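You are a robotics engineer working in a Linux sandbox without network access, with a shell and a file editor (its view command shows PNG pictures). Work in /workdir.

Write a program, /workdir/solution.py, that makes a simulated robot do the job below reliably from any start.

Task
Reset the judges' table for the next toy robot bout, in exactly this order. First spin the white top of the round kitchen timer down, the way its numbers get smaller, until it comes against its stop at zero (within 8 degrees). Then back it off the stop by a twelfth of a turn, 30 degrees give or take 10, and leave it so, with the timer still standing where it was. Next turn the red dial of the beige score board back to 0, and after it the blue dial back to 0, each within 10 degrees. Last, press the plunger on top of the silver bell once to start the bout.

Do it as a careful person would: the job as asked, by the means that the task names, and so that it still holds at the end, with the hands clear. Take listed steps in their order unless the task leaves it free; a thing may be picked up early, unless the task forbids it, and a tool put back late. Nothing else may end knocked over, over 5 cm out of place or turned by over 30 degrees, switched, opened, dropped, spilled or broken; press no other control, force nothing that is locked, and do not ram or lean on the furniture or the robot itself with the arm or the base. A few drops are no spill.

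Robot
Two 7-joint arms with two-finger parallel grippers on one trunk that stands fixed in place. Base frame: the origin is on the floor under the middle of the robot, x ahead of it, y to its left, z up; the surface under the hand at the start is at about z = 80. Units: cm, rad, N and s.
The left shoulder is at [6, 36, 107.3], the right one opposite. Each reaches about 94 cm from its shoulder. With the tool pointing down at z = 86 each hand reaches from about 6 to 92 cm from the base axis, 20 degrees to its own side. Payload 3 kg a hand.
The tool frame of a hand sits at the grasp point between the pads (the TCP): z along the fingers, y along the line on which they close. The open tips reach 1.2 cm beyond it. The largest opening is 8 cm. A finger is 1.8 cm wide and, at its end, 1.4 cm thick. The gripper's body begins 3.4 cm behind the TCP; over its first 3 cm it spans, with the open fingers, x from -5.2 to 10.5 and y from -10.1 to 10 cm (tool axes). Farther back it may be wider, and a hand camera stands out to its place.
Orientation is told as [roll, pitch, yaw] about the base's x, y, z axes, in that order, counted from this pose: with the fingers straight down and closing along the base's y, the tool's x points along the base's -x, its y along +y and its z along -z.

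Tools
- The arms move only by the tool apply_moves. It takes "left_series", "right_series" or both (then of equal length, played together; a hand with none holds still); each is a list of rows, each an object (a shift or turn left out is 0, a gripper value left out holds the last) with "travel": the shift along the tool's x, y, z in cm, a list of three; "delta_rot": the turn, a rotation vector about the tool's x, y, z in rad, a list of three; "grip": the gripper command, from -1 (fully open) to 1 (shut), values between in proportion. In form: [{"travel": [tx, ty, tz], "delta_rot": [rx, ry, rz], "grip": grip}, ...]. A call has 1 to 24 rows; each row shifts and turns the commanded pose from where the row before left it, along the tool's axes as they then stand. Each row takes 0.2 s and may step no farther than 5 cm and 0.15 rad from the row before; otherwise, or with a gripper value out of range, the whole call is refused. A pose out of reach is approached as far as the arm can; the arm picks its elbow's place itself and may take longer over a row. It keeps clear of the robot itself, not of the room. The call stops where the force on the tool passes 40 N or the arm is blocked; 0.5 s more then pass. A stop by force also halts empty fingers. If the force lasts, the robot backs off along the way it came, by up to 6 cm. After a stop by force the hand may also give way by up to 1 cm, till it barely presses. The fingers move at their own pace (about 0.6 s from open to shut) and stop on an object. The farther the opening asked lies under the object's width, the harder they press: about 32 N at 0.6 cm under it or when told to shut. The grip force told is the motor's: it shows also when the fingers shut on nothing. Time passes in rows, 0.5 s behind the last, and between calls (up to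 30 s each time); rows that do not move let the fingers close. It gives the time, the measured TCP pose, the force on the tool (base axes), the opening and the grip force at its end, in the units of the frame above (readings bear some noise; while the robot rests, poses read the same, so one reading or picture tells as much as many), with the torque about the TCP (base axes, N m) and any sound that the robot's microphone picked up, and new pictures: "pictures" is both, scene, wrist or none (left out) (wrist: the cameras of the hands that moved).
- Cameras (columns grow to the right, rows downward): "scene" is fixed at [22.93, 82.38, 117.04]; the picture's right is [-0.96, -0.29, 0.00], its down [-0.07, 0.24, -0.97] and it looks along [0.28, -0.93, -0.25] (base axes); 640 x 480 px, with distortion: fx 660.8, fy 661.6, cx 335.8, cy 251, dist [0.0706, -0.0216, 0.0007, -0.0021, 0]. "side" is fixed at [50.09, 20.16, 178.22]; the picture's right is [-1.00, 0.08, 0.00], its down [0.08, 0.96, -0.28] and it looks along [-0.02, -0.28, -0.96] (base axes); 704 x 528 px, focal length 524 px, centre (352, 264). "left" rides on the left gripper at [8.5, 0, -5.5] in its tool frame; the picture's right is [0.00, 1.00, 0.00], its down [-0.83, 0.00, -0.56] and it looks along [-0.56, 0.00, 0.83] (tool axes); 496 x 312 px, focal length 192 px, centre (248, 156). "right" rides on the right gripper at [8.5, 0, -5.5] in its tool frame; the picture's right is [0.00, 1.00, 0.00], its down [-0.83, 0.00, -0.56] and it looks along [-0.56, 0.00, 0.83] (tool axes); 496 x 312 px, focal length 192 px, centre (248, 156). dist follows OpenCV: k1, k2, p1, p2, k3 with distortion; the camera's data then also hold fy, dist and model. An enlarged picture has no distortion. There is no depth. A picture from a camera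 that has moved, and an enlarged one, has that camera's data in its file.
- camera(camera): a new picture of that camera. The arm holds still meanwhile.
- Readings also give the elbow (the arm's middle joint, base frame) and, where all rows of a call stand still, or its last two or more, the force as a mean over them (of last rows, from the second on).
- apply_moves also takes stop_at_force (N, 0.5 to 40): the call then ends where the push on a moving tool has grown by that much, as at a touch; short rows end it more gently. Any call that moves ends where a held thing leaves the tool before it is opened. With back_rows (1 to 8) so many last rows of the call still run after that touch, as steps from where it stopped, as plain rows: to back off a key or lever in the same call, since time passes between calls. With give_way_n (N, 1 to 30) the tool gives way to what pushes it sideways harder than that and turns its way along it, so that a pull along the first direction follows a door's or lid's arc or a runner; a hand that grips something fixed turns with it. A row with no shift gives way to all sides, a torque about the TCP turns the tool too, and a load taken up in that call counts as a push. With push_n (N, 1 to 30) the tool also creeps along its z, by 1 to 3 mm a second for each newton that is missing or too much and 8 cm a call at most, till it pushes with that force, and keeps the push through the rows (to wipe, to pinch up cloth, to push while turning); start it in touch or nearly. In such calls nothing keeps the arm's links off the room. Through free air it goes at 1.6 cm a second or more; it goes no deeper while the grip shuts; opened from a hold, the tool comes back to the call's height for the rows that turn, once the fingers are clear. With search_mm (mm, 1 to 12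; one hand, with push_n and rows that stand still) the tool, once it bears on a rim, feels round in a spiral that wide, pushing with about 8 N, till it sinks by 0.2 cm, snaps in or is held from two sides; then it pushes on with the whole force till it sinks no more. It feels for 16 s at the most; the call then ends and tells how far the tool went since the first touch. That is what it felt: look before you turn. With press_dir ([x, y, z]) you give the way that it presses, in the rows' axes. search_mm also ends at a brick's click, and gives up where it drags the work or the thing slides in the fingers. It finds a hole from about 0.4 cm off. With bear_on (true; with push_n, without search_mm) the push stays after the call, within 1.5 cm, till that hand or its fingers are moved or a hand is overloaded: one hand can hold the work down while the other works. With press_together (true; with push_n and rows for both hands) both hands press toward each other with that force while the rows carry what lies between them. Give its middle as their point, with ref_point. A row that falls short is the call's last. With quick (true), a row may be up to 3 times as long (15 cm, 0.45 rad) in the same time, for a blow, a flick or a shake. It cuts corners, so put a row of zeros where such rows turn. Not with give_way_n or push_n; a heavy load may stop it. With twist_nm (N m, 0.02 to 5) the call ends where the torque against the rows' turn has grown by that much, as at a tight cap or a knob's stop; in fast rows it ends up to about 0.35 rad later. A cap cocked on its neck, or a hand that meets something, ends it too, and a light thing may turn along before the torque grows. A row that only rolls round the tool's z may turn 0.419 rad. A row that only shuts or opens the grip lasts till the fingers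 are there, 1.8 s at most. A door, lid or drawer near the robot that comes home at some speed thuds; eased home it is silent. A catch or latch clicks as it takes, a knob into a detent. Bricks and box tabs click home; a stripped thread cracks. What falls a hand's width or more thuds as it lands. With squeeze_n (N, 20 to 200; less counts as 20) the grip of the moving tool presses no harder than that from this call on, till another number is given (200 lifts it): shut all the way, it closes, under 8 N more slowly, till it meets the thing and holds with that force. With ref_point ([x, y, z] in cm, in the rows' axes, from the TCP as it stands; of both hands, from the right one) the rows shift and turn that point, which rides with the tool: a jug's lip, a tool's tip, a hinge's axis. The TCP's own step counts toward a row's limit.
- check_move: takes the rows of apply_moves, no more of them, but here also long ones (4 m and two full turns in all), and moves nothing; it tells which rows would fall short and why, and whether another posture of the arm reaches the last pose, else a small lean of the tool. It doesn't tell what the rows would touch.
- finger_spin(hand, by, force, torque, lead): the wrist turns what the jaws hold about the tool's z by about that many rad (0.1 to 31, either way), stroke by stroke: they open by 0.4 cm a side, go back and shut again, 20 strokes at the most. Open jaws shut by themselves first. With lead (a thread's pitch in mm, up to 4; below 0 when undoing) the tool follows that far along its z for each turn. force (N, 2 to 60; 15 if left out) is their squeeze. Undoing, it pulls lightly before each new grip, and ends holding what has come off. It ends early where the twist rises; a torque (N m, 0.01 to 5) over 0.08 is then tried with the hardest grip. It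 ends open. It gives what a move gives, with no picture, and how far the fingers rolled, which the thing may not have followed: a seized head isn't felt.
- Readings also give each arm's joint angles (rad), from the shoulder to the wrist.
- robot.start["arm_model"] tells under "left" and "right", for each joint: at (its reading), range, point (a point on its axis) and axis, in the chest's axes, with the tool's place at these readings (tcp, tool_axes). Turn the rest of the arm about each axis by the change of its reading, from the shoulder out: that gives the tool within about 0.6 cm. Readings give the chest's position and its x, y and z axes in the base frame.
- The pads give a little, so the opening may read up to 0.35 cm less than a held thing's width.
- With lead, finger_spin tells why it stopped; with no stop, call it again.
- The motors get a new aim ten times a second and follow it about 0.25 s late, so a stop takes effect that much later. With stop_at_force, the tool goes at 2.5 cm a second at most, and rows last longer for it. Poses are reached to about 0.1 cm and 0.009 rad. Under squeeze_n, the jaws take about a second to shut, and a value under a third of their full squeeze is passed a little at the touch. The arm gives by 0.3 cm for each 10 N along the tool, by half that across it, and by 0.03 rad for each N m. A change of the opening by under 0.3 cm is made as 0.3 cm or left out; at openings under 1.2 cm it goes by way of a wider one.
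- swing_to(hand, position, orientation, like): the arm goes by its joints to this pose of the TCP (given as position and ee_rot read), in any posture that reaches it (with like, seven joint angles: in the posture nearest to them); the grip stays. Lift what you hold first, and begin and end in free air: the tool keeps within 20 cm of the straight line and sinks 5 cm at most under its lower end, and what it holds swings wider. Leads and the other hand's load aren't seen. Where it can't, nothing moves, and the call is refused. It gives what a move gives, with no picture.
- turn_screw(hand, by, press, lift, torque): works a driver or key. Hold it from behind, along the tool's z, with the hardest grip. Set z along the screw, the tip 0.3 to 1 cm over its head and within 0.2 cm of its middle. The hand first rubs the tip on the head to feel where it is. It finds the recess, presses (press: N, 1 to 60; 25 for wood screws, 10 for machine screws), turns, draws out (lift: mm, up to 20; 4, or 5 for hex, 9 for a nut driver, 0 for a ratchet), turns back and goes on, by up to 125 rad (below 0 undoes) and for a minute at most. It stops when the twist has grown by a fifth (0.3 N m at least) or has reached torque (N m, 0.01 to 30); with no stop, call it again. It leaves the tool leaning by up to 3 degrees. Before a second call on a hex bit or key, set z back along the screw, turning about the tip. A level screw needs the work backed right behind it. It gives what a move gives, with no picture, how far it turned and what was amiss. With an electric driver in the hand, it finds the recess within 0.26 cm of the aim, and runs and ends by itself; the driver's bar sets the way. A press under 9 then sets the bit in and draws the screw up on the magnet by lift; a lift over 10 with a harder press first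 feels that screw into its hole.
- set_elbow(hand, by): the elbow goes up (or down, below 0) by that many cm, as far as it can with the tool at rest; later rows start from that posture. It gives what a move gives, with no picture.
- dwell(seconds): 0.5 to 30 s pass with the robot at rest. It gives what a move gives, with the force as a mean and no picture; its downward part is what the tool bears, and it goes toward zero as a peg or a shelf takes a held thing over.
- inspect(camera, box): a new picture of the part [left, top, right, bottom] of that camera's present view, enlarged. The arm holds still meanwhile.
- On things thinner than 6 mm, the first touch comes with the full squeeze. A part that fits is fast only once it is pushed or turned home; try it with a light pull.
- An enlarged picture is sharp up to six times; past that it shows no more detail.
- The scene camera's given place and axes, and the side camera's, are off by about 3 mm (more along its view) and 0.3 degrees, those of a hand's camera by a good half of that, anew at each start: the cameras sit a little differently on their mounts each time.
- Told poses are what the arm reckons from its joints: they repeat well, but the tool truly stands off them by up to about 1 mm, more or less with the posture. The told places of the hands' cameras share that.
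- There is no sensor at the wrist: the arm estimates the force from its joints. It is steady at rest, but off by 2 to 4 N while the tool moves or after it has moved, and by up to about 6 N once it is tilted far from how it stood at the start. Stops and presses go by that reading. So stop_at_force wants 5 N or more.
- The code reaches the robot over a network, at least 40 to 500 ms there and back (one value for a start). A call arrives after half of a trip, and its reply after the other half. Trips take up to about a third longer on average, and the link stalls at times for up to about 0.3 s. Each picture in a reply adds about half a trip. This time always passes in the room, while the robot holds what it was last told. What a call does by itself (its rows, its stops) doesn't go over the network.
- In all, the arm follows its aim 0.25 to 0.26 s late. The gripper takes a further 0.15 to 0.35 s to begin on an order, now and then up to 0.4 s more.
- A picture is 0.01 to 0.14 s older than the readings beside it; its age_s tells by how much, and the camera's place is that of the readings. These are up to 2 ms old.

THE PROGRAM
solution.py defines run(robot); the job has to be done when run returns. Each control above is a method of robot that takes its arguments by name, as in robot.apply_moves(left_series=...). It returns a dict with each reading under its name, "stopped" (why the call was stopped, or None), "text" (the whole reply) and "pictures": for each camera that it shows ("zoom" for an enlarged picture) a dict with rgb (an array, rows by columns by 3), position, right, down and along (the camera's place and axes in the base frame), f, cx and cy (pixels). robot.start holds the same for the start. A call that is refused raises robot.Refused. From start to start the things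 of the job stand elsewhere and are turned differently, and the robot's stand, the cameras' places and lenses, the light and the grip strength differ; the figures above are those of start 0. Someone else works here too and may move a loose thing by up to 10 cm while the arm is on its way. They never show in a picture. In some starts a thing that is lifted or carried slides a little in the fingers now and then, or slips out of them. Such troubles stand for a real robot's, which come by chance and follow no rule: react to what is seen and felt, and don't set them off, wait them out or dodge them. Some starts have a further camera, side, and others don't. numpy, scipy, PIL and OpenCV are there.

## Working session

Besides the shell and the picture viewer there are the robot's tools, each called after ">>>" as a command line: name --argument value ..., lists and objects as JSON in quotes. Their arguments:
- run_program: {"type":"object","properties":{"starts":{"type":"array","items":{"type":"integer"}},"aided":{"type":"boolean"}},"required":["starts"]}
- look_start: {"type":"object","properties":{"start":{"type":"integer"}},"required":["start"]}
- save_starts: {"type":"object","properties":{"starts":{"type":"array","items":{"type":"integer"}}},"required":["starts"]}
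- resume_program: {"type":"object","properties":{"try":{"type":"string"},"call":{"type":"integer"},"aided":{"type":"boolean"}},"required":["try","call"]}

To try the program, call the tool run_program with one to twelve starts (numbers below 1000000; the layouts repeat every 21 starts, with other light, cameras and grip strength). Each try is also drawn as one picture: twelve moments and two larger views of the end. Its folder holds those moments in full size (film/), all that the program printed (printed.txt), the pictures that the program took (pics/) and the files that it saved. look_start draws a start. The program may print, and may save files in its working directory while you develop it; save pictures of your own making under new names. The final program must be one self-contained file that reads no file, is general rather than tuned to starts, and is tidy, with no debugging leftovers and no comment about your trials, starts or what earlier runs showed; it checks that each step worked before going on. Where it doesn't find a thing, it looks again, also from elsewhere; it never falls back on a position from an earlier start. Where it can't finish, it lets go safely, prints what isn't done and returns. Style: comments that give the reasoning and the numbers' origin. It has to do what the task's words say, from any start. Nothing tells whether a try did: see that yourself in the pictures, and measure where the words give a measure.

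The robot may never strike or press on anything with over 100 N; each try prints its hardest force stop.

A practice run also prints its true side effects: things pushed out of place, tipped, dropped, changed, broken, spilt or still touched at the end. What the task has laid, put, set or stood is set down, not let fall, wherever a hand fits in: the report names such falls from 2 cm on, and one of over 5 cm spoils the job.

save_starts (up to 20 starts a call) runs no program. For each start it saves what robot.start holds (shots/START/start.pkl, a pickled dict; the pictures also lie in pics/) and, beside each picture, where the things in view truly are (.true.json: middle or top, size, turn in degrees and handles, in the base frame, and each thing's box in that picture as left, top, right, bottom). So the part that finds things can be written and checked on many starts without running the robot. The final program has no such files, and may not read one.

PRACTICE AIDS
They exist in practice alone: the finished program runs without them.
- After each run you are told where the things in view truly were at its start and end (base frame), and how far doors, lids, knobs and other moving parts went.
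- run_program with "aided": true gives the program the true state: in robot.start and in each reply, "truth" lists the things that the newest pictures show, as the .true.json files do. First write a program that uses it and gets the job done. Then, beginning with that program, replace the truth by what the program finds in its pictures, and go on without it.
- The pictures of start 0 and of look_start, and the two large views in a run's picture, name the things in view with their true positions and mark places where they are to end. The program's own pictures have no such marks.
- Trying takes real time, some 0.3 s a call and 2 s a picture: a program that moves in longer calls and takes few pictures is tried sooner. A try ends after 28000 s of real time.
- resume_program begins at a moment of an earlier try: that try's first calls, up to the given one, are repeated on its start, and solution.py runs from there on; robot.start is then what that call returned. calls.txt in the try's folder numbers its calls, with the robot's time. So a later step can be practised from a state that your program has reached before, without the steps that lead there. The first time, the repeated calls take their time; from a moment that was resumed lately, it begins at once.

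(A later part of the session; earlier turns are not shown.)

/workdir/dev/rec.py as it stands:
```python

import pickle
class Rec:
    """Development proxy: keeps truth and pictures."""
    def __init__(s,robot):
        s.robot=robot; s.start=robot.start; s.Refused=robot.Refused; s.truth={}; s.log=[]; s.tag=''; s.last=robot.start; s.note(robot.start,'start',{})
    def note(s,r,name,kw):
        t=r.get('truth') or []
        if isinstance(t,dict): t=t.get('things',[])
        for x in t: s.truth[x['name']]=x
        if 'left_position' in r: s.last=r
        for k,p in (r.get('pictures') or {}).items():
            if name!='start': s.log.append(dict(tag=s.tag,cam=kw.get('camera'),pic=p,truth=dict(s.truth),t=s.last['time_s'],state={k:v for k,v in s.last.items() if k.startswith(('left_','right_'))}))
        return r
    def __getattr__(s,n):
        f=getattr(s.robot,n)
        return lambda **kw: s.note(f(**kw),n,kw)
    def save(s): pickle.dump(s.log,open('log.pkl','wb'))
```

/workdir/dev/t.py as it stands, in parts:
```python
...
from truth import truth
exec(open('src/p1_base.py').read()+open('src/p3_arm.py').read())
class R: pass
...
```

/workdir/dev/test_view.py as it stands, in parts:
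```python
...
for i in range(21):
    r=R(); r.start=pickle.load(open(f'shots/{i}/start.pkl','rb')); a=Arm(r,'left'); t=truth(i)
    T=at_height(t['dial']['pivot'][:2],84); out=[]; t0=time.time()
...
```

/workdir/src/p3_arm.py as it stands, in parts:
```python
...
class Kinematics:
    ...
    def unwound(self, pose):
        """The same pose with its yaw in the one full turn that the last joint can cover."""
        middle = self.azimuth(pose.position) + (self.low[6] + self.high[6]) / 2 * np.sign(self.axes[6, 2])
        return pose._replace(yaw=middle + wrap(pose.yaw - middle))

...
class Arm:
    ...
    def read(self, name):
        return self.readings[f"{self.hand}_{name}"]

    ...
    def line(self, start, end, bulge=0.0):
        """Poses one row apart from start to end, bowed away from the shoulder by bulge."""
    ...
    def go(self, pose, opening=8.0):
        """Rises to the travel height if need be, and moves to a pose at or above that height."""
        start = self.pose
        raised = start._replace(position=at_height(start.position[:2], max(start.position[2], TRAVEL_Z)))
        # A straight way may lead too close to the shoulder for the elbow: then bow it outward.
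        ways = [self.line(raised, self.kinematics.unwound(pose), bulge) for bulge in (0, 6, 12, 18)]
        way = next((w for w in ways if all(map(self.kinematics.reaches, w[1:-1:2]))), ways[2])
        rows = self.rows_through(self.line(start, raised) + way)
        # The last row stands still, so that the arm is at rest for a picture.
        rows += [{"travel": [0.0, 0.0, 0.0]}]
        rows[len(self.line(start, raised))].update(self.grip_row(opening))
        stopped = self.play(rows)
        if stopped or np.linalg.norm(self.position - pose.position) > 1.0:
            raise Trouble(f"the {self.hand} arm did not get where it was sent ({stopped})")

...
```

View /workdir/dev/t.png

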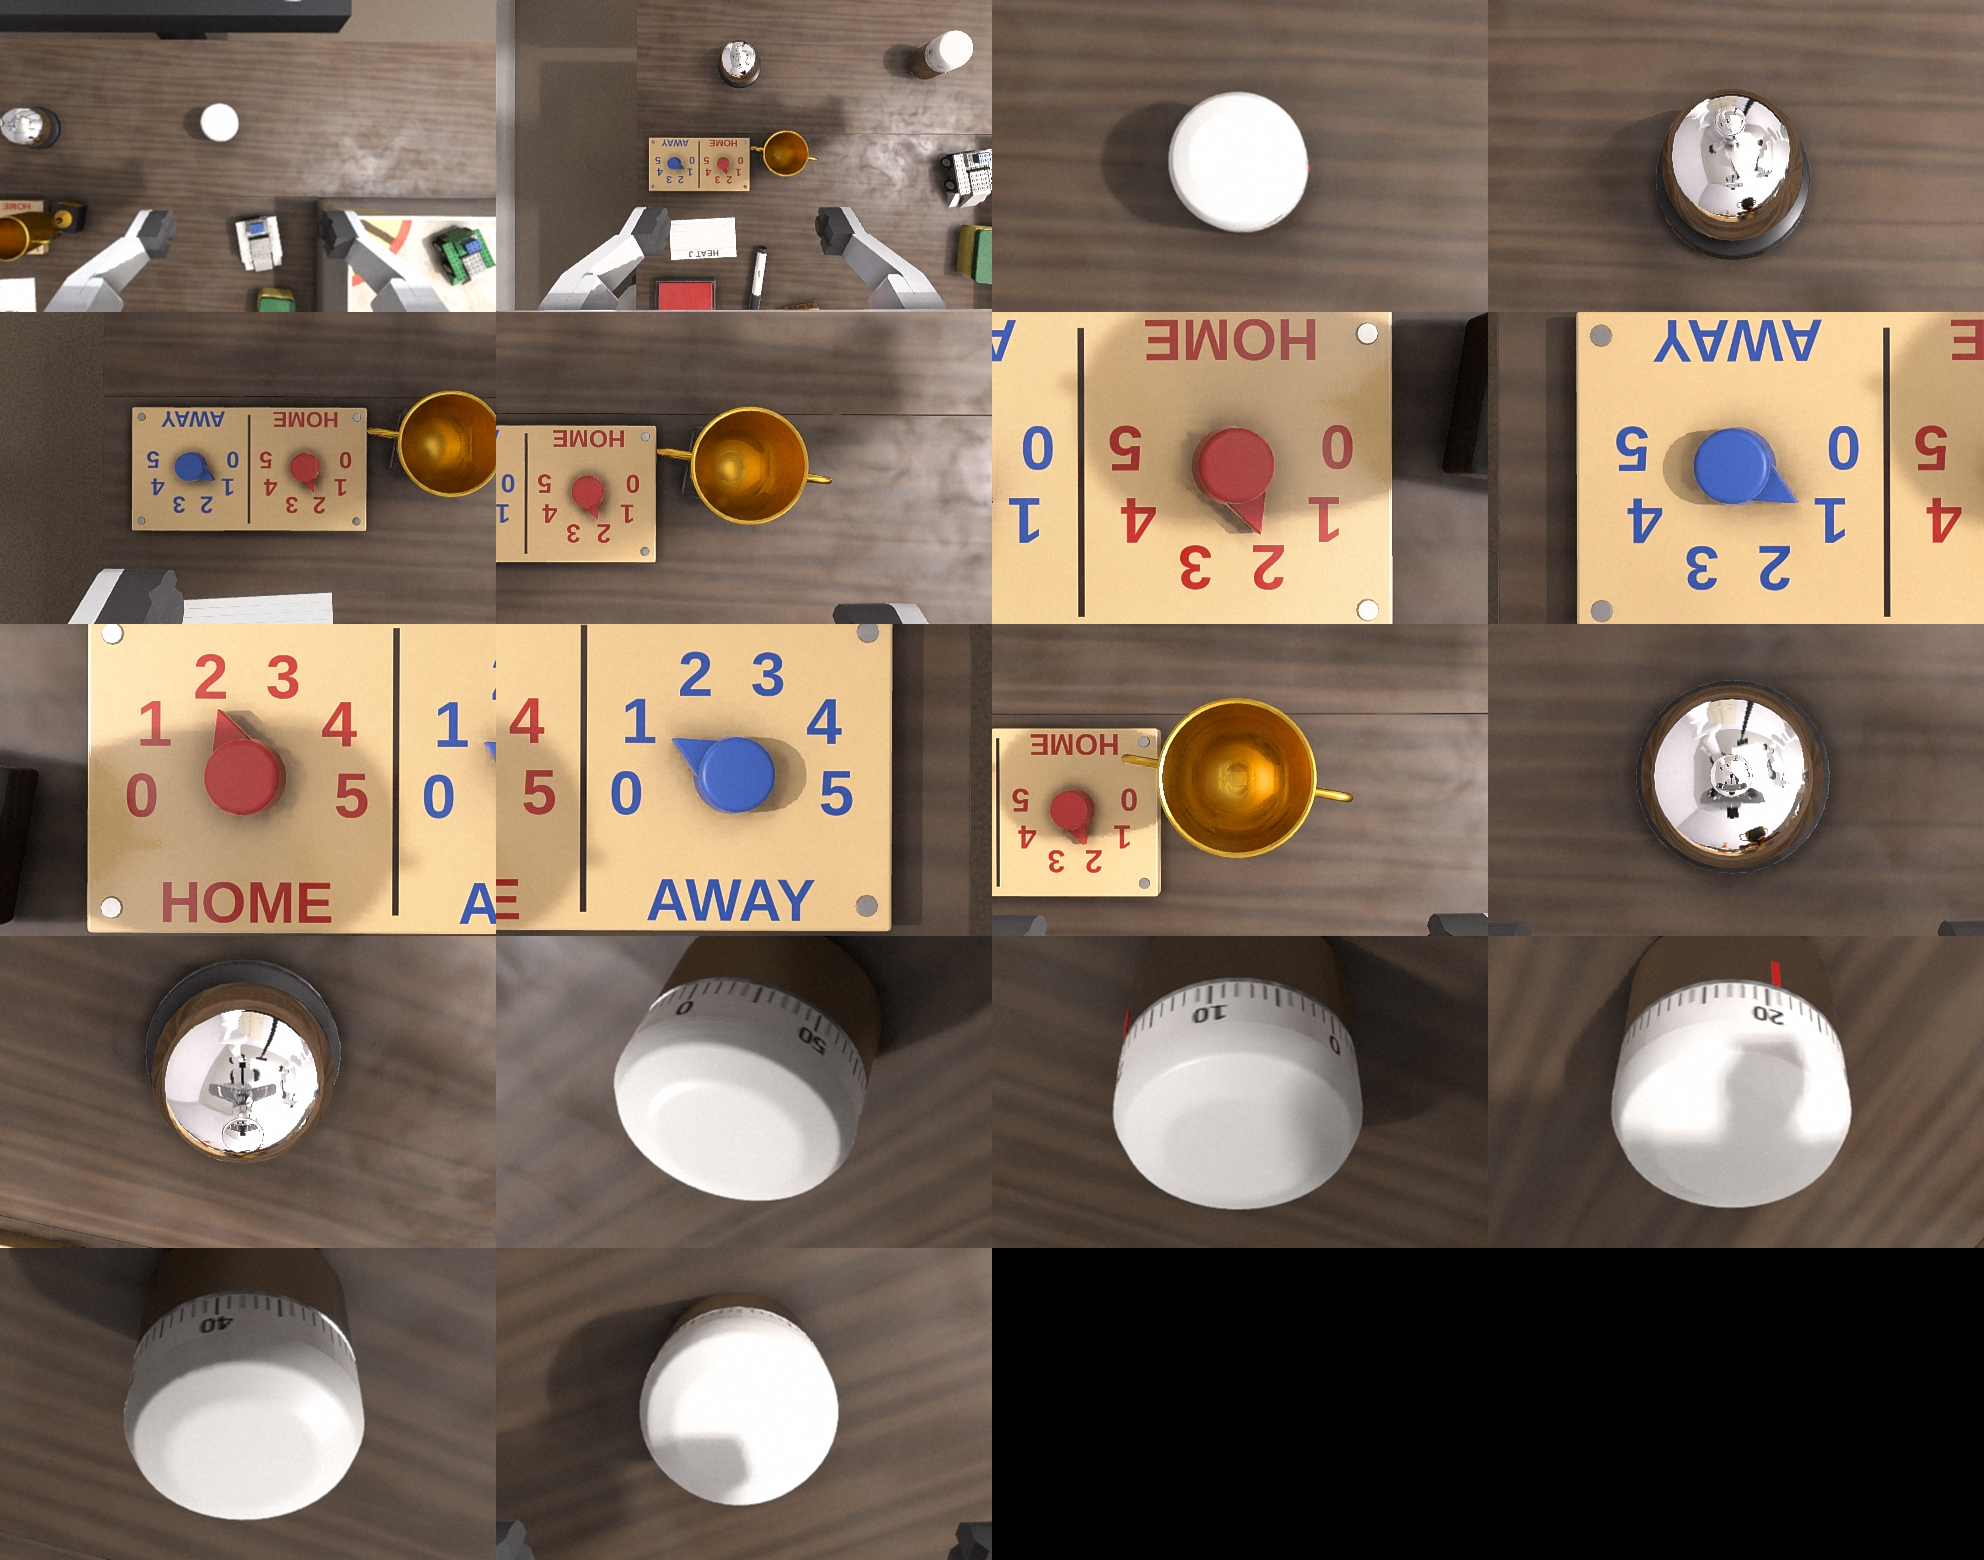

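```bash
cd /workdir; python - <<'E'
import re
s=open('src/p3_arm.py').read()
s=s.replace('''        # A straight way may lead too close to the shoulder for the elbow: then bow it outward.
        ways = [self.line(raised, self.kinematics.unwound(pose), bulge) for bulge in (0, 6, 12, 18)]
        way = next((w for w in ways if all(map(self.kinematics.reaches, w[1:-1:2]))), ways[2])
''','''        # The straight way may pass too near the shoulder or too far from it: then bow it.
        ways = [self.line(raised, self.kinematics.unwound(pose), bulge) for bulge in (0, 6, -6, 12, -12, 18)]
        way = next((w for w in ways if all(map(self.kinematics.reaches, w[1:-1:2]))), ways[0])
''')
open('src/p3_arm.py','w').write(s)
import pickle,numpy as np,cv2
for i in range(21):
    s=pickle.load(open(f'shots/{i}/start.pkl','rb')); o=[]
    for h in ('left','right'):
        im=s['pictures'][h]['rgb'].astype(np.float32); f=im[270:300,100:112].reshape(-1,3)
        m=np.median(im[:200].reshape(-1,3),0); g=im.mean(2)
        o.append(f"{m.astype(int)} sat{(g>250).mean()*100:4.1f} noise{np.median(np.abs(cv2.Laplacian(g,-1))):4.1f} sharp{np.percentile(np.abs(cv2.Laplacian(g,-1)),99.5):4.0f}")
    print(i,' | '.join(o))
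E
cat src/p1_base.py src/p3_arm.py dev/rec.py dev/collect.py > solution.py
```

```text
0 [77 61 47] sat 0.0 noise 4.0 sharp  55 | [105  87  69] sat 1.2 noise 3.7 sharp 167
1 [109  95  84] sat 8.5 noise 3.0 sharp 115 | [121 104  90] sat 2.0 noise 2.7 sharp  80
2 [115  91  70] sat 0.3 noise 2.7 sharp 128 | [78 63 49] sat 0.0 noise 4.7 sharp 178
3 [71 58 49] sat 0.0 noise 4.3 sharp 117 | [94 82 72] sat 0.4 noise 2.7 sharp  67
4 [110  92  79] sat 1.3 noise 3.0 sharp 118 | [77 66 58] sat 0.0 noise 2.7 sharp  51
5 [97 82 68] sat 0.0 noise 4.3 sharp  80 | [99 84 72] sat 0.1 noise 4.0 sharp 104
6 [91 82 68] sat 0.8 noise 6.0 sharp 302 | [101  85  73] sat 1.9 noise 3.0 sharp 173
7 [84 73 61] sat 0.0 noise 4.0 sharp 146 | [89 79 69] sat 1.3 noise 4.0 sharp 134
8 [109  86  67] sat 0.1 noise 3.3 sharp 108 | [74 65 55] sat 0.0 noise 4.0 sharp 124
9 [77 71 66] sat 0.2 noise 3.7 sharp 209 | [112 103 110] sat 2.5 noise 2.3 sharp  75
10 [73 64 53] sat 0.0 noise 3.7 sharp  62 | [102  87  73] sat 0.4 noise 3.3 sharp 191
11 [117  97  80] sat 3.8 noise 5.7 sharp 307 | [102  86  72] sat 0.5 noise 5.0 sharp 113
12 [100  85  71] sat 0.3 noise 3.7 sharp 245 | [93 79 65] sat 0.0 noise 2.3 sharp  44
13 [105 101  91] sat 6.5 noise 3.0 sharp 122 | [86 70 57] sat 0.0 noise 5.7 sharp 196
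14 [102  91  82] sat 3.2 noise 5.0 sharp 113 | [88 80 72] sat 0.1 noise 3.0 sharp 146
15 [80 73 65] sat 0.0 noise 3.3 sharp 115 | [70 61 53] sat 0.0 noise 2.7 sharp 135
16 [134 112  91] sat 8.9 noise 3.0 sharp 123 | [105  86  69] sat 0.0 noise 2.7 sharp 139
17 [108  86  70] sat 1.1 noise 5.3 sharp 118 | [144 122 105] sat 4.9 noise 2.7 sharp 103
18 [105  85  71] sat 0.2 noise 3.3 sharp  45 | [105  92  79] sat 1.8 noise 3.7 sharp 125
19 [113  92  77] sat 2.0 noise 2.7 sharp 123 | [78 71 64] sat 0.0 noise 4.0 sharp  59
20 [91 67 52] sat 0.0 noise 2.3 sharp  88 | [109  89  77] sat 1.6 noise 4.3 sharp 131
```

>>> run_program --starts '[0,3,5,6,9,11,13,16,17,18]' --aided true

```text
start 0: the program ran to its end; ended at 48 s after 35 calls; force stops 0; side effects: none; picture: runs/014_start0/film.png
truly, at the start (base frame, cm): dial middle [44.4, 27.6, 84.8], turned to 119.3 degrees (shut 0.0, open 355.0); red score dial middle [62.2, -8.3, 81.7], turned to 80.0 degrees (shut 0.0, open 200.0); blue score dial middle [62.6, -17.3, 81.7], turned to 40.0 degrees (shut 0.0, open 200.0); bell plunger middle [43.0, -6.5, 86.1], slid to -0.0 (shut 0.0, open 0.6); blue armour brick middle [58.2, 36.9, 84.2], turned 13.0 degrees; bout bell middle [43.0, -6.5, 82.6], turned -87.0 degrees; trophy cup middle [58.4, 22.0, 85.3], turned -97.0 degrees; grey scoop of the white robot middle [63.8, 38.2, 82.4], turned to -0.0 degrees (shut 0.0, open 70.0); white flipper toy robot middle [62.1, 37.8, 81.9], turned 13.0 degrees; white flipper toy robot rear wheels middle [58.5, 37.0, 81.1], turned to -0.0 degrees (shut 0.0, open 360.0); kitchen timer middle [44.4, 27.6, 81.7], turned -138.0 degrees; sponge middle [75.9, 41.4, 81.6]; index card middle [76.8, -11.6, 80.0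], turned -84.0 degrees; rubber stamp middle [89.8, 8.1, 83.8], turned -79.0 degrees
truly, at the end (base frame, cm): dial middle [44.4, 27.6, 84.8], turned to 114.5 degrees (shut 0.0, open 355.0); red score dial middle [62.2, -8.3, 81.7], turned to 80.0 degrees (shut 0.0, open 200.0); blue score dial middle [62.6, -17.3, 81.7], turned to 40.0 degrees (shut 0.0, open 200.0); bell plunger middle [43.0, -6.5, 86.1], slid to -0.0 (shut 0.0, open 0.6); kitchen timer middle [44.4, 27.6, 81.7], turned -138.0 degrees; trophy cup middle [58.4, 22.0, 85.3], turned -97.0 degrees; blue armour brick middle [58.2, 36.9, 84.2], turned 13.0 degrees; white flipper toy robot rear wheels middle [58.5, 37.0, 81.1], turned to -0.0 degrees (shut 0.0, open 360.0); white flipper toy robot middle [62.1, 37.8, 81.9], turned 13.0 degrees; grey scoop of the white robot middle [63.8, 38.2, 82.4], turned to -0.0 degrees (shut 0.0, open 70.0); bout bell middle [43.0, -6.5, 82.6], turned -87.0 degrees; sponge middle [75.9, 41.4, 81.6]
truly, parts that move: dial turns from 0 (shut) to 355 (open) degrees: 119.3 at the start, 114.5 to 119.3 on the way, 114.5 at the end; red score dial turns from 0 (shut) to 200 (open) degrees: 80 at the start, 80 to 80 on the way, 80 at the end; blue score dial turns from 0 (shut) to 200 (open) degrees: 40 at the start, 40 to 40 on the way, 40 at the end; bell plunger slides from 0 (shut) to 6 (open) mm: -0 at the start, -0 to -0 on the way, -0 at the end; grey scoop of the white robot turns from 0 (shut) to 70 (open) degrees: -0 at the start, -0 to -0 on the way, -0 at the end; white flipper toy robot rear wheels turns from 0 (shut) to 360 (open) degrees: -0 at the start, -0 to -0 on the way, -0 at the end; white flipper toy robot front wheels turns from 0 (shut) to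 360 (open) degrees: -0 at the start, -0 to -0 on the way, -0 at the end
time 47.3

start 3: the program ran to its end; ended at 48 s after 35 calls; force stops 0; side effects: none; picture: runs/014_start3/film.png
truly, at the start (base frame, cm): dial middle [39.1, 13.5, 84.8], turned to 119.3 degrees (shut 0.0, open 355.0); red score dial middle [59.7, -16.3, 81.7], turned to 80.0 degrees (shut 0.0, open 200.0); blue score dial middle [58.7, -25.2, 81.7], turned to 40.0 degrees (shut 0.0, open 200.0); bell plunger middle [41.0, -11.5, 86.1], slid to -0.0 (shut 0.0, open 0.6); blue armour brick middle [62.7, 29.0, 84.2], turned 4.0 degrees; grey scoop of the white robot middle [68.5, 29.4, 82.4], turned to -0.0 degrees (shut 0.0, open 70.0); white flipper toy robot middle [66.8, 29.3, 81.9], turned 4.0 degrees; trophy cup middle [59.7, 4.2, 85.3], turned -106.0 degrees; white flipper toy robot rear wheels middle [63.1, 29.0, 81.1], turned to -0.0 degrees (shut 0.0, open 360.0); white flipper toy robot front wheels middle [67.5, 29.4, 81.1], turned to -0.0 degrees (shut 0.0, open 360.0); sponge middle [81.0, 30.7, 81.6]; kitchen timer middle [39.1, 13.5, 81.7], turned -128.0 degrees; index card middle [73.7, -21.8, 80.0], turned -93.0 degrees; bout bell middle [41.0, -11.5, 82.6], turned -96.0 degrees; ink pad middle [87.8, -26.3, 80.8], turned -96.0 degrees; rubber stamp middle [89.5, -4.3, 83.8], turned -88.0 degrees
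truly, at the end (base frame, cm): dial middle [39.1, 13.5, 84.8], turned to 114.5 degrees (shut 0.0, open 355.0); red score dial middle [59.7, -16.3, 81.7], turned to 80.0 degrees (shut 0.0, open 200.0); blue score dial middle [58.7, -25.2, 81.7], turned to 40.0 degrees (shut 0.0, open 200.0); bell plunger middle [41.0, -11.5, 86.1], slid to -0.0 (shut 0.0, open 0.6); kitchen timer middle [39.1, 13.5, 81.7], turned -128.0 degrees; trophy cup middle [59.7, 4.2, 85.3], turned -106.0 degrees; bout bell middle [41.0, -11.5, 82.6], turned -96.0 degrees; blue armour brick middle [62.7, 29.0, 84.2], turned 4.0 degrees; white flipper toy robot rear wheels middle [63.1, 29.0, 81.1], turned to -0.0 degrees (shut 0.0, open 360.0); white flipper toy robot middle [66.8, 29.3, 81.9], turned 4.0 degrees; white flipper toy robot front wheels middle [67.5, 29.4, 81.1], turned to -0.0 degrees (shut 0.0, open 360.0); grey scoop of the white robot middle [68.5, 29.4, 82.4], turned to -0.0 degrees (shut 0.0, open 70.0); index card middle [73.7, -21.8, 80.0], turned -93.0 degrees
truly, parts that move: dial turns from 0 (shut) to 355 (open) degrees: 119.3 at the start, 114.5 to 119.3 on the way, 114.5 at the end; red score dial turns from 0 (shut) to 200 (open) degrees: 80 at the start, 80 to 80 on the way, 80 at the end; blue score dial turns from 0 (shut) to 200 (open) degrees: 40 at the start, 40 to 40 on the way, 40 at the end; bell plunger slides from 0 (shut) to 6 (open) mm: -0 at the start, -0 to -0 on the way, -0 at the end; grey scoop of the white robot turns from 0 (shut) to 70 (open) degrees: -0 at the start, -0 to -0 on the way, -0 at the end; white flipper toy robot rear wheels turns from 0 (shut) to 360 (open) degrees: -0 at the start, -0 to -0 on the way, -0 at the end; white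 flipper toy robot front wheels turns from 0 (shut) to 360 (open) degrees: -0 at the start, -0 to -0 on the way, -0 at the end; green flipper toy robot rear wheels turns from 0 (shut) to 360 (open) degrees: -0 at the start, -0 to -0 on the way, -0 at the end
time 47.2

start 5: the program ran to its end; ended at 56 s after 34 calls; force stops 0; side effects: none; picture: runs/014_start5/film.png
truly, at the start (base frame, cm): dial middle [33.9, 35.2, 84.8], turned to 119.3 degrees (shut 0.0, open 355.0); red score dial middle [65.6, -14.6, 81.7], turned to 80.0 degrees (shut 0.0, open 200.0); blue score dial middle [65.8, -23.6, 81.7], turned to 40.0 degrees (shut 0.0, open 200.0); bell plunger middle [46.5, -12.3, 86.1], slid to -0.0 (shut 0.0, open 0.6); trophy cup middle [62.7, 13.6, 85.3], turned -98.0 degrees; blue armour brick middle [62.7, 30.7, 84.2], turned 12.0 degrees; white flipper toy robot middle [66.8, 31.5, 81.9], turned 12.0 degrees; grey scoop of the white robot middle [68.4, 31.9, 82.4], turned to -0.0 degrees (shut 0.0, open 70.0); white flipper toy robot rear wheels middle [63.1, 30.8, 81.1], turned to -0.0 degrees (shut 0.0, open 360.0); white flipper toy robot front wheels middle [67.4, 31.7, 81.1], turned to -0.0 degrees (shut 0.0, open 360.0); bout bell middle [46.5, -12.3, 82.6], turned -88.0 degrees; sponge middle [80.6, 34.7, 81.6]; index card middle [80.2, -18.3, 80.0], turned -85.0 degrees; rubber stamp middle [93.6, 1.1, 83.8], turned -80.0 degrees; kitchen timer middle [33.9, 35.2, 81.7], turned 117.0 degrees; marker pen middle [87.9, -7.6, 80.9], turned -6.0 degrees
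truly, at the end (base frame, cm): dial middle [33.9, 35.2, 84.8], turned to 113.7 degrees (shut 0.0, open 355.0); red score dial middle [65.6, -14.6, 81.7], turned to 80.0 degrees (shut 0.0, open 200.0); blue score dial middle [65.8, -23.6, 81.7], turned to 40.0 degrees (shut 0.0, open 200.0); bell plunger middle [46.5, -12.3, 86.1], slid to -0.0 (shut 0.0, open 0.6); kitchen timer middle [33.9, 35.2, 81.7], turned 117.0 degrees; blue armour brick middle [62.7, 30.7, 84.2], turned 12.0 degrees; white flipper toy robot rear wheels middle [63.1, 30.8, 81.1], turned to -0.0 degrees (shut 0.0, open 360.0); white flipper toy robot middle [66.8, 31.5, 81.9], turned 12.0 degrees; white flipper toy robot front wheels middle [67.4, 31.7, 81.1], turned to -0.0 degrees (shut 0.0, open 360.0); grey scoop of the white robot middle [68.4, 31.9, 82.4], turned to -0.0 degrees (shut 0.0, open 70.0); trophy cup middle [62.7, 13.6, 85.3], turned -98.0 degrees; bout bell middle [46.5, -12.3, 82.6], turned -88.0 degrees
truly, parts that move: dial turns from 0 (shut) to 355 (open) degrees: 119.3 at the start, 113.7 to 119.3 on the way, 113.7 at the end; red score dial turns from 0 (shut) to 200 (open) degrees: 80 at the start, 80 to 80 on the way, 80 at the end; blue score dial turns from 0 (shut) to 200 (open) degrees: 40 at the start, 40 to 40 on the way, 40 at the end; bell plunger slides from 0 (shut) to 6 (open) mm: -0 at the start, -0 to -0 on the way, -0 at the end; grey scoop of the white robot turns from 0 (shut) to 70 (open) degrees: -0 at the start, -0 to -0 on the way, -0 at the end; white flipper toy robot rear wheels turns from 0 (shut) to 360 (open) degrees: -0 at the start, -0 to -0 on the way, -0 at the end; white flipper toy robot front wheels turns from 0 (shut) to 360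 (open) degrees: -0 at the start, -0 to -0 on the way, -0 at the end
time 55.0

start 6: the program ran to its end; ended at 27 s after 19 calls; force stops 0; side effects: none; picture: runs/014_start6/film.png
truly, at the start (base frame, cm): dial middle [39.9, 46.2, 84.8], turned to 119.2 degrees (shut 0.0, open 355.0); red score dial middle [67.7, -1.7, 81.7], turned to 80.0 degrees (shut 0.0, open 200.0); blue score dial middle [68.5, -10.7, 81.7], turned to 40.0 degrees (shut 0.0, open 200.0); bell plunger middle [48.5, -0.7, 86.1], slid to -0.0 (shut 0.0, open 0.6); trophy cup middle [63.1, 24.0, 85.3], turned -94.0 degrees; blue armour brick middle [61.8, 43.3, 84.2], turned 16.0 degrees; white flipper toy robot middle [65.7, 44.4, 81.9], turned 16.0 degrees; grey scoop of the white robot middle [67.4, 44.8, 82.4], turned to -0.0 degrees (shut 0.0, open 70.0); white flipper toy robot rear wheels middle [62.2, 43.4, 81.1], turned to -0.0 degrees (shut 0.0, open 360.0); index card middle [82.5, -4.4, 80.0], turned -81.0 degrees; sponge middle [79.3, 48.5, 81.6]; kitchen timer middle [39.9, 46.2, 81.7], turned 30.0 degrees; bout bell middle [48.5, -0.7, 82.6], turned -84.0 degrees; ink pad middle [97.2, -6.0, 80.8], turned -84.0 degrees; marker pen middle [89.4, 6.8, 80.9], turned -2.0 degrees; rubber stamp middle [94.6, 15.9, 83.8], turned -76.0 degrees
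truly, at the end (base frame, cm): dial middle [39.9, 46.2, 84.8], turned to 116.5 degrees (shut 0.0, open 355.0); red score dial middle [67.7, -1.7, 81.7], turned to 80.0 degrees (shut 0.0, open 200.0); blue score dial middle [68.5, -10.7, 81.7], turned to 40.0 degrees (shut 0.0, open 200.0); bell plunger middle [48.5, -0.7, 86.1], slid to -0.0 (shut 0.0, open 0.6); bout bell middle [48.5, -0.7, 82.6], turned -84.0 degrees; trophy cup middle [63.1, 24.0, 85.3], turned -94.0 degrees; index card middle [82.5, -4.4, 80.0], turned -81.0 degrees; blue armour brick middle [61.8, 43.3, 84.2], turned 16.0 degrees; marker pen middle [89.4, 6.8, 80.9], turned -2.0 degrees; kitchen timer middle [39.9, 46.2, 81.7], turned 30.0 degrees; white flipper toy robot rear wheels middle [62.2, 43.4, 81.1], turned to -0.0 degrees (shut 0.0, open 360.0); white flipper toy robot middle [65.7, 44.4, 81.9], turned 16.0 degrees; grey scoop of the white robot middle [67.4, 44.8, 82.4], turned to -0.0 degrees (shut 0.0, open 70.0); rubber stamp middle [94.6, 15.9, 83.8], turned -76.0 degrees; ink pad middle [97.2, -6.0, 80.8], turned -84.0 degrees; sponge middle [79.3, 48.5, 81.6]
truly, parts that move: dial turns from 0 (shut) to 355 (open) degrees: 119.2 at the start, 116.5 to 119.2 on the way, 116.5 at the end; red score dial turns from 0 (shut) to 200 (open) degrees: 80 at the start, 80 to 80 on the way, 80 at the end; blue score dial turns from 0 (shut) to 200 (open) degrees: 40 at the start, 40 to 40 on the way, 40 at the end; bell plunger slides from 0 (shut) to 6 (open) mm: -0 at the start, -0 to -0 on the way, -0 at the end; grey scoop of the white robot turns from 0 (shut) to 70 (open) degrees: -0 at the start, -0 to -0 on the way, -0 at the end; white flipper toy robot rear wheels turns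 from 0 (shut) to 360 (open) degrees: -0 at the start, -0 to -0 on the way, -0 at the end; kitchen scale tare button slides from 0 (shut) to 2 (open) mm: -0 at the start, -0 to -0 on the way, -0 at the end
TROUBLE blue the right arm did not get where it was sent (None) [0.028, -0.353, -0.068, 2.37, -0.024, 1.121, -0.023] [0.724, 1.211, 0.136, 0.412, -0.604, 2.026, -0.812]
time 26.8

start 9: the program ran to its end; ended at 49 s after 35 calls; force stops 0; side effects: none; picture: runs/014_start9/film.png
truly, at the start (base frame, cm): dial middle [35.4, 29.5, 84.8], turned to 119.3 degrees (shut 0.0, open 355.0); red score dial middle [64.2, -10.4, 81.7], turned to 80.0 degrees (shut 0.0, open 200.0); blue score dial middle [65.0, -19.3, 81.7], turned to 40.0 degrees (shut 0.0, open 200.0); bell plunger middle [45.0, -9.4, 86.1], slid to -0.0 (shut 0.0, open 0.6); bout bell middle [45.0, -9.4, 82.6], turned -84.0 degrees; blue armour brick middle [58.3, 34.6, 84.2], turned 16.0 degrees; grey scoop of the white robot middle [63.9, 36.2, 82.4], turned to -0.0 degrees (shut 0.0, open 70.0); white flipper toy robot middle [62.3, 35.7, 81.9], turned 16.0 degrees; white flipper toy robot front wheels middle [62.9, 35.9, 81.1], turned to -0.0 degrees (shut 0.0, open 360.0); white flipper toy robot rear wheels middle [58.7, 34.7, 81.1], turned to -0.0 degrees (shut 0.0, open 360.0); sponge middle [75.8, 39.9, 81.6]; trophy cup middle [60.6, 5.3, 85.3], turned -94.0 degrees; index card middle [79.0, -13.1, 80.0], turned -81.0 degrees; kitchen timer middle [35.4, 29.5, 81.7], turned -104.0 degrees
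truly, at the end (base frame, cm): dial middle [35.4, 29.5, 84.8], turned to 114.3 degrees (shut 0.0, open 355.0); red score dial middle [64.2, -10.4, 81.7], turned to 80.0 degrees (shut 0.0, open 200.0); blue score dial middle [65.0, -19.3, 81.7], turned to 40.0 degrees (shut 0.0, open 200.0); bell plunger middle [45.0, -9.4, 86.1], slid to -0.0 (shut 0.0, open 0.6); kitchen timer middle [35.4, 29.5, 81.7], turned -104.0 degrees; blue armour brick middle [58.3, 34.6, 84.2], turned 16.0 degrees; white flipper toy robot rear wheels middle [58.7, 34.7, 81.1], turned to -0.0 degrees (shut 0.0, open 360.0); white flipper toy robot middle [62.3, 35.7, 81.9], turned 16.0 degrees; white flipper toy robot front wheels middle [62.9, 35.9, 81.1], turned to -0.0 degrees (shut 0.0, open 360.0); grey scoop of the white robot middle [63.9, 36.2, 82.4], turned to -0.0 degrees (shut 0.0, open 70.0); trophy cup middle [60.6, 5.3, 85.3], turned -94.0 degrees; bout bell middle [45.0, -9.4, 82.6], turned -84.0 degrees; sponge middle [75.8, 39.9, 81.6]
truly, parts that move: dial turns from 0 (shut) to 355 (open) degrees: 119.3 at the start, 114.3 to 119.3 on the way, 114.3 at the end; red score dial turns from 0 (shut) to 200 (open) degrees: 80 at the start, 80 to 80 on the way, 80 at the end; blue score dial turns from 0 (shut) to 200 (open) degrees: 40 at the start, 40 to 40 on the way, 40 at the end; bell plunger slides from 0 (shut) to 6 (open) mm: -0 at the start, -0 to -0 on the way, -0 at the end; grey scoop of the white robot turns from 0 (shut) to 70 (open) degrees: -0 at the start, -0 to -0 on the way, -0 at the end; white flipper toy robot front wheels turns from 0 (shut) to 360 (open) degrees: -0 at the start, -0 to -0 on the way, -0 at the end; white flipper toy robot rear wheels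 turns from 0 (shut) to 360 (open) degrees: -0 at the start, -0 to -0 on the way, -0 at the end; green flipper toy robot rear wheels turns from 0 (shut) to 360 (open) degrees: -0 at the start, -0 to -0 on the way, -0 at the end
time 49.1

start 11: the program ran to its end; ended at 56 s after 34 calls; force stops 0; side effects: none; picture: runs/014_start11/film.png
truly, at the start (base frame, cm): dial middle [56.8, -3.2, 84.8], turned to 119.3 degrees (shut 0.0, open 355.0); red score dial middle [63.5, -23.9, 81.7], turned to 80.0 degrees (shut 0.0, open 200.0); blue score dial middle [62.4, -32.9, 81.7], turned to 40.0 degrees (shut 0.0, open 200.0); bell plunger middle [44.9, -19.0, 86.1], slid to -0.0 (shut 0.0, open 0.6); bout bell middle [44.9, -19.0, 82.6], turned -96.0 degrees; kitchen timer middle [56.8, -3.2, 81.7], turned 53.0 degrees; index card middle [77.4, -29.6, 80.0], turned -93.0 degrees
truly, at the end (base frame, cm): dial middle [56.8, -3.2, 84.8], turned to 113.7 degrees (shut 0.0, open 355.0); red score dial middle [63.5, -23.9, 81.7], turned to 80.0 degrees (shut 0.0, open 200.0); blue score dial middle [62.4, -32.9, 81.7], turned to 40.0 degrees (shut 0.0, open 200.0); bell plunger middle [44.9, -19.0, 86.1], slid to -0.0 (shut 0.0, open 0.6); kitchen timer middle [56.8, -3.2, 81.7], turned 53.0 degrees; trophy cup middle [70.1, -11.7, 85.3], turned -106.0 degrees; bout bell middle [44.9, -19.0, 82.6], turned -96.0 degrees; blue armour brick middle [67.0, 21.3, 84.2], turned 4.0 degrees; white flipper toy robot rear wheels middle [67.4, 21.3, 81.1], turned to -0.0 degrees (shut 0.0, open 360.0); white flipper toy robot middle [71.1, 21.6, 81.9], turned 4.0 degrees; white flipper toy robot front wheels middle [71.8, 21.6, 81.1],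 turned to -0.0 degrees (shut 0.0, open 360.0); grey scoop of the white robot middle [72.8, 21.7, 82.4], turned to -0.0 degrees (shut 0.0, open 70.0); index card middle [77.4, -29.6, 80.0], turned -93.0 degrees; marker pen middle [86.5, -20.1, 80.9], turned -14.0 degrees; rubber stamp middle [93.4, -12.3, 83.8], turned -88.0 degrees; sponge middle [85.2, 22.8, 81.6]
truly, parts that move: dial turns from 0 (shut) to 355 (open) degrees: 119.3 at the start, 113.7 to 119.3 on the way, 113.7 at the end; red score dial turns from 0 (shut) to 200 (open) degrees: 80 at the start, 80 to 80 on the way, 80 at the end; blue score dial turns from 0 (shut) to 200 (open) degrees: 40 at the start, 40 to 40 on the way, 40 at the end; bell plunger slides from 0 (shut) to 6 (open) mm: -0 at the start, -0 to -0 on the way, -0 at the end; white flipper toy robot rear wheels turns from 0 (shut) to 360 (open) degrees: -0 at the start, -0 to -0 on the way, -0 at the end; grey scoop of the white robot turns from 0 (shut) to 70 (open) degrees: -0 at the start, -0 to -0 on the way, -0 at the end; white flipper toy robot front wheels turns from 0 (shut) to 360 (open) degrees: -0 at the start, -0 to -0 on the way, -0 at the end
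time 55.2

start 13: the program ran to its end; ended at 45 s after 34 calls; force stops 0; side effects: none; picture: runs/014_start13/film.png
truly, at the start (base frame, cm): dial middle [47.7, 19.4, 84.8], turned to 119.3 degrees (shut 0.0, open 355.0); red score dial middle [64.1, -8.8, 81.7], turned to 80.0 degrees (shut 0.0, open 200.0); blue score dial middle [64.8, -17.7, 81.7], turned to 40.0 degrees (shut 0.0, open 200.0); bell plunger middle [45.0, -7.6, 86.1], slid to -0.0 (shut 0.0, open 0.6); trophy cup middle [59.6, 20.0, 85.3], turned -95.0 degrees; kitchen timer middle [47.7, 19.4, 81.7], turned -47.0 degrees; blue armour brick middle [58.7, 36.3, 84.2], turned 15.0 degrees; grey scoop of the white robot middle [64.3, 37.8, 82.4], turned to -0.0 degrees (shut 0.0, open 70.0); white flipper toy robot middle [62.7, 37.3, 81.9], turned 15.0 degrees; white flipper toy robot rear wheels middle [59.1, 36.4, 81.1], turned to -0.0 degrees (shut 0.0, open 360.0); white flipper toy robot front wheels middle [63.3, 37.5, 81.1], turned to -0.0 degrees (shut 0.0, open 360.0); bout bell middle [45.0, -7.6, 82.6], turned -85.0 degrees; rubber stamp middle [91.2, 8.5, 83.8], turned -77.0 degrees; sponge middle [76.3, 41.4, 81.6]; marker pen middle [86.0, -0.5, 80.9], turned -3.0 degrees; index card middle [78.9, -11.6, 80.0], turned -82.0 degrees
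truly, at the end (base frame, cm): dial middle [47.7, 19.4, 84.8], turned to 114.8 degrees (shut 0.0, open 355.0); red score dial middle [64.1, -8.8, 81.7], turned to 80.0 degrees (shut 0.0, open 200.0); blue score dial middle [64.8, -17.7, 81.7], turned to 40.0 degrees (shut 0.0, open 200.0); bell plunger middle [45.0, -7.6, 86.1], slid to -0.0 (shut 0.0, open 0.6); kitchen timer middle [47.7, 19.4, 81.7], turned -47.0 degrees; trophy cup middle [59.6, 20.0, 85.3], turned -95.0 degrees; blue armour brick middle [58.7, 36.3, 84.2], turned 15.0 degrees; white flipper toy robot rear wheels middle [59.1, 36.4, 81.1], turned to -0.0 degrees (shut 0.0, open 360.0); white flipper toy robot middle [62.7, 37.3, 81.9], turned 15.0 degrees; white flipper toy robot front wheels middle [63.3, 37.5, 81.1], turned to -0.0 degrees (shut 0.0, open 360.0); grey scoop of the white robot middle [64.3, 37.8, 82.4], turned to -0.0 degrees (shut 0.0, open 70.0); bout bell middle [45.0, -7.6, 82.6], turned -85.0 degrees; sponge middle [76.3, 41.4, 81.6]
truly, parts that move: dial turns from 0 (shut) to 355 (open) degrees: 119.3 at the start, 114.8 to 119.3 on the way, 114.8 at the end; red score dial turns from 0 (shut) to 200 (open) degrees: 80 at the start, 80 to 80 on the way, 80 at the end; blue score dial turns from 0 (shut) to 200 (open) degrees: 40 at the start, 40 to 40 on the way, 40 at the end; bell plunger slides from 0 (shut) to 6 (open) mm: -0 at the start, -0 to -0 on the way, -0 at the end; grey scoop of the white robot turns from 0 (shut) to 70 (open) degrees: -0 at the start, -0 to -0 on the way, -0 at the end; white flipper toy robot rear wheels turns from 0 (shut) to 360 (open) degrees: -0 at the start, -0 to -0 on the way, -0 at the end; white flipper toy robot front wheels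 turns from 0 (shut) to 360 (open) degrees: -0 at the start, -0 to -0 on the way, -0 at the end
time 44.8

start 16: the program ran to its end; ended at 46 s after 34 calls; force stops 0; side effects: none; picture: runs/014_start16/film.png
truly, at the start (base frame, cm): dial middle [46.5, 30.5, 84.8], turned to 119.3 degrees (shut 0.0, open 355.0); red score dial middle [63.4, -8.4, 81.7], turned to 80.0 degrees (shut 0.0, open 200.0); blue score dial middle [64.1, -17.4, 81.7], turned to 40.0 degrees (shut 0.0, open 200.0); bell plunger middle [44.3, -7.1, 86.1], slid to -0.0 (shut 0.0, open 0.6); bout bell middle [44.3, -7.1, 82.6], turned -85.0 degrees; kitchen timer middle [46.5, 30.5, 81.7], turned -59.0 degrees; blue armour brick middle [58.4, 36.6, 84.2], turned 15.0 degrees; trophy cup middle [72.5, 5.2, 85.3], turned -95.0 degrees; white flipper toy robot rear wheels middle [58.8, 36.7, 81.1], turned to -0.0 degrees (shut 0.0, open 360.0); white flipper toy robot middle [62.4, 37.7, 81.9], turned 15.0 degrees; grey scoop of the white robot middle [64.0, 38.1, 82.4], turned to -0.0 degrees (shut 0.0, open 70.0); white flipper toy robot front wheels middle [63.0, 37.9, 81.1], turned to -0.0 degrees (shut 0.0, open 360.0); index card middle [78.2, -11.4, 80.0], turned -82.0 degrees
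truly, at the end (base frame, cm): dial middle [46.5, 30.5, 84.8], turned to 114.7 degrees (shut 0.0, open 355.0); red score dial middle [63.4, -8.4, 81.7], turned to 80.0 degrees (shut 0.0, open 200.0); blue score dial middle [64.1, -17.4, 81.7], turned to 40.0 degrees (shut 0.0, open 200.0); bell plunger middle [44.3, -7.1, 86.1], slid to -0.0 (shut 0.0, open 0.6); kitchen timer middle [46.5, 30.5, 81.7], turned -59.0 degrees; blue armour brick middle [58.4, 36.6, 84.2], turned 15.0 degrees; white flipper toy robot rear wheels middle [58.8, 36.7, 81.1], turned to -0.0 degrees (shut 0.0, open 360.0); white flipper toy robot middle [62.4, 37.7, 81.9], turned 15.0 degrees; white flipper toy robot front wheels middle [63.0, 37.9, 81.1], turned to -0.0 degrees (shut 0.0, open 360.0); grey scoop of the white robot middle [64.0, 38.1, 82.4], turned to -0.0 degrees (shut 0.0, open 70.0); sponge middle [76.0, 41.6, 81.6]; trophy cup middle [72.5, 5.2, 85.3], turned -95.0 degrees; bout bell middle [44.3, -7.1, 82.6], turned -85.0 degrees
truly, parts that move: dial turns from 0 (shut) to 355 (open) degrees: 119.3 at the start, 114.7 to 119.3 on the way, 114.7 at the end; red score dial turns from 0 (shut) to 200 (open) degrees: 80 at the start, 80 to 80 on the way, 80 at the end; blue score dial turns from 0 (shut) to 200 (open) degrees: 40 at the start, 40 to 40 on the way, 40 at the end; bell plunger slides from 0 (shut) to 6 (open) mm: -0 at the start, -0 to -0 on the way, -0 at the end; white flipper toy robot rear wheels turns from 0 (shut) to 360 (open) degrees: -0 at the start, -0 to -0 on the way, -0 at the end; grey scoop of the white robot turns from 0 (shut) to 70 (open) degrees: -0 at the start, -0 to -0 on the way, -0 at the end; white flipper toy robot front wheels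 turns from 0 (shut) to 360 (open) degrees: -0 at the start, -0 to -0 on the way, -0 at the end
time 45.5

start 17: the program ran to its end; ended at 45 s after 34 calls; force stops 0; side effects: none; picture: runs/014_start17/film.png
truly, at the start (base frame, cm): dial middle [35.7, 45.4, 84.8], turned to 119.3 degrees (shut 0.0, open 355.0); red score dial middle [57.5, -12.7, 81.7], turned to 80.0 degrees (shut 0.0, open 200.0); blue score dial middle [56.4, -21.6, 81.7], turned to 40.0 degrees (shut 0.0, open 200.0); bell plunger middle [38.9, -7.8, 86.1], slid to -0.0 (shut 0.0, open 0.6); blue armour brick middle [60.7, 32.6, 84.2], turned 4.0 degrees; trophy cup middle [58.3, 15.0, 85.3], turned -106.0 degrees; white flipper toy robot middle [64.8, 32.9, 81.9], turned 4.0 degrees; white flipper toy robot rear wheels middle [61.1, 32.6, 81.1], turned to -0.0 degrees (shut 0.0, open 360.0); grey scoop of the white robot middle [66.5, 33.0, 82.4], turned to -0.0 degrees (shut 0.0, open 70.0); white flipper toy robot front wheels middle [65.5, 32.9, 81.1], turned to -0.0 degrees (shut 0.0, open 360.0); index card middle [71.5, -18.3, 80.0], turned -93.0 degrees; bout bell middle [38.9, -7.8, 82.6], turned -96.0 degrees; sponge middle [78.9, 34.2, 81.6]; kitchen timer middle [35.7, 45.4, 81.7], turned 3.0 degrees; ink pad middle [85.5, -22.8, 80.8], turned -96.0 degrees; marker pen middle [80.5, -8.7, 80.9], turned -14.0 degrees
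truly, at the end (base frame, cm): dial middle [35.7, 45.4, 84.8], turned to 114.8 degrees (shut 0.0, open 355.0); red score dial middle [57.5, -12.7, 81.7], turned to 80.0 degrees (shut 0.0, open 200.0); blue score dial middle [56.4, -21.6, 81.7], turned to 40.0 degrees (shut 0.0, open 200.0); bell plunger middle [38.9, -7.8, 86.1], slid to -0.0 (shut 0.0, open 0.6); kitchen timer middle [35.7, 45.4, 81.7], turned 3.0 degrees; blue armour brick middle [60.7, 32.6, 84.2], turned 4.0 degrees; white flipper toy robot rear wheels middle [61.1, 32.6, 81.1], turned to -0.0 degrees (shut 0.0, open 360.0); white flipper toy robot middle [64.8, 32.9, 81.9], turned 4.0 degrees; white flipper toy robot front wheels middle [65.5, 32.9, 81.1], turned to -0.0 degrees (shut 0.0, open 360.0); grey scoop of the white robot middle [66.5, 33.0, 82.4], turned to -0.0 degrees (shut 0.0, open 70.0); trophy cup middle [58.3, 15.0, 85.3], turned -106.0 degrees; blue armour brick middle [67.3, 69.4, 84.2], turned 19.0 degrees; green flipper toy robot rear wheels middle [67.7, 69.5, 81.1], turned to -0.0 degrees (shut 0.0, open 360.0); index card middle [71.5, -18.3, 80.0], turned -93.0 degrees; bout bell middle [38.9, -7.8, 82.6], turned -96.0 degrees; green flipper toy robot middle [71.2, 70.7, 81.9], turned 19.0 degrees
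truly, parts that move: dial turns from 0 (shut) to 355 (open) degrees: 119.3 at the start, 114.8 to 119.3 on the way, 114.8 at the end; red score dial turns from 0 (shut) to 200 (open) degrees: 80 at the start, 80 to 80 on the way, 80 at the end; blue score dial turns from 0 (shut) to 200 (open) degrees: 40 at the start, 40 to 40 on the way, 40 at the end; bell plunger slides from 0 (shut) to 6 (open) mm: -0 at the start, -0 to -0 on the way, -0 at the end; white flipper toy robot rear wheels turns from 0 (shut) to 360 (open) degrees: -0 at the start, -0 to -0 on the way, -0 at the end; grey scoop of the white robot turns from 0 (shut) to 70 (open) degrees: -0 at the start, -0 to -0 on the way, -0 at the end; white flipper toy robot front wheels turns from 0 (shut) to 360 (open) degrees: -0 at the start, -0 to -0 on the way, -0 at the end; green flipper toy robot rear wheels turns from 0 (shut) to 360 (open) degrees: -0 at the start, -0 to -0 on the way, -0 at the end
time 44.8

start 18: the program ran to its end; ended at 61 s after 36 calls; force stops 0; side effects: none; picture: runs/014_start18/film.png
truly, at the start (base frame, cm): dial middle [50.4, 26.9, 84.8], turned to 119.3 degrees (shut 0.0, open 355.0); red score dial middle [70.0, -8.4, 81.7], turned to 80.0 degrees (shut 0.0, open 200.0); blue score dial middle [70.4, -17.4, 81.7], turned to 40.0 degrees (shut 0.0, open 200.0); bell plunger middle [50.9, -6.4, 86.1], slid to -0.0 (shut 0.0, open 0.6); blue armour brick middle [66.4, 36.8, 84.2], turned 13.0 degrees; kitchen timer middle [50.4, 26.9, 81.7], turned -28.0 degrees; white flipper toy robot rear wheels middle [66.8, 36.9, 81.1], turned to -0.0 degrees (shut 0.0, open 360.0); white flipper toy robot middle [70.4, 37.7, 81.9], turned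 13.0 degrees; grey scoop of the white robot middle [72.1, 38.1, 82.4], turned to -0.0 degrees (shut 0.0, open 70.0); trophy cup middle [60.6, 4.0, 85.3], turned -97.0 degrees; bout bell middle [50.9, -6.4, 82.6], turned -87.0 degrees; sponge middle [84.2, 41.2, 81.6]; index card middle [84.7, -11.8, 80.0], turned -84.0 degrees
truly, at the end (base frame, cm): dial middle [50.4, 26.9, 84.8], turned to 113.1 degrees (shut 0.0, open 355.0); red score dial middle [70.0, -8.4, 81.7], turned to 80.0 degrees (shut 0.0, open 200.0); blue score dial middle [70.4, -17.4, 81.7], turned to 40.0 degrees (shut 0.0, open 200.0); bell plunger middle [50.9, -6.4, 86.1], slid to -0.0 (shut 0.0, open 0.6); kitchen timer middle [50.4, 26.9, 81.7], turned -28.0 degrees; blue armour brick middle [66.4, 36.8, 84.2], turned 13.0 degrees; white flipper toy robot rear wheels middle [66.8, 36.9, 81.1], turned to -0.0 degrees (shut 0.0, open 360.0); white flipper toy robot middle [70.4, 37.7, 81.9], turned 13.0 degrees; grey scoop of the white robot middle [72.1, 38.1, 82.4], turned to -0.0 degrees (shut 0.0, open 70.0); trophy cup middle [60.6, 4.0, 85.3], turned -97.0 degrees; bout bell middle [50.9, -6.4, 82.6], turned -87.0 degrees; sponge middle [84.2, 41.2, 81.6]
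truly, parts that move: dial turns from 0 (shut) to 355 (open) degrees: 119.3 at the start, 113.1 to 119.3 on the way, 113.1 at the end; red score dial turns from 0 (shut) to 200 (open) degrees: 80 at the start, 80 to 80 on the way, 80 at the end; blue score dial turns from 0 (shut) to 200 (open) degrees: 40 at the start, 40 to 40 on the way, 40 at the end; bell plunger slides from 0 (shut) to 6 (open) mm: -0 at the start, -0 to -0 on the way, -0 at the end; white flipper toy robot rear wheels turns from 0 (shut) to 360 (open) degrees: -0 at the start, -0 to -0 on the way, -0 at the end; grey scoop of the white robot turns from 0 (shut) to 70 (open) degrees: -0 at the start, -0 to -0 on the way, -0 at the end; kitchen scale tare button slides from 0 (shut) to 2 (open) mm: -0 at the start, -0 to -0 on the way, -0 at the end
time 60.6
```

```bash
cd /workdir; cat > dev/data.py <<'E'
import glob,pickle,numpy as np,cv2,re
def logs(pat='runs/01[34]_start*'):
    for f in sorted(glob.glob(pat+'/log.pkl')):
        yield re.search(r'start(\d+)',f).group(1),pickle.load(open(f,'rb'))
def montage(ims,cols,name='dev/t.png',scale=1):
    h=max(i.shape[0] for i in ims); w=max(i.shape[1] for i in ims); out=np.zeros((h*((len(ims)+cols-1)//cols),w*cols,3),np.uint8)
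    for k,i in enumerate(ims):
        i=np.nan_to_num(i).clip(0,255).astype(np.uint8)
        if i.ndim==2: i=np.dstack([i]*3)
        out[k//cols*h:k//cols*h+i.shape[0],k%cols*w:k%cols*w+i.shape[1]]=i[...,::-1]
    cv2.imwrite(name,cv2.resize(out,None,fx=scale,fy=scale,interpolation=cv2.INTER_AREA))
E
python - <<'E'
import sys; sys.path.insert(0,'dev')
from data import *
ims=[]
for n,log in logs():
    if n in ('26','6','32','41','5'): continue
    ims+=[e['pic']['rgb'] for e in log if e['tag'] in('surveyL','surveyR')]
montage(ims,4,scale=0.8)
E
```

```text
(no output)
```

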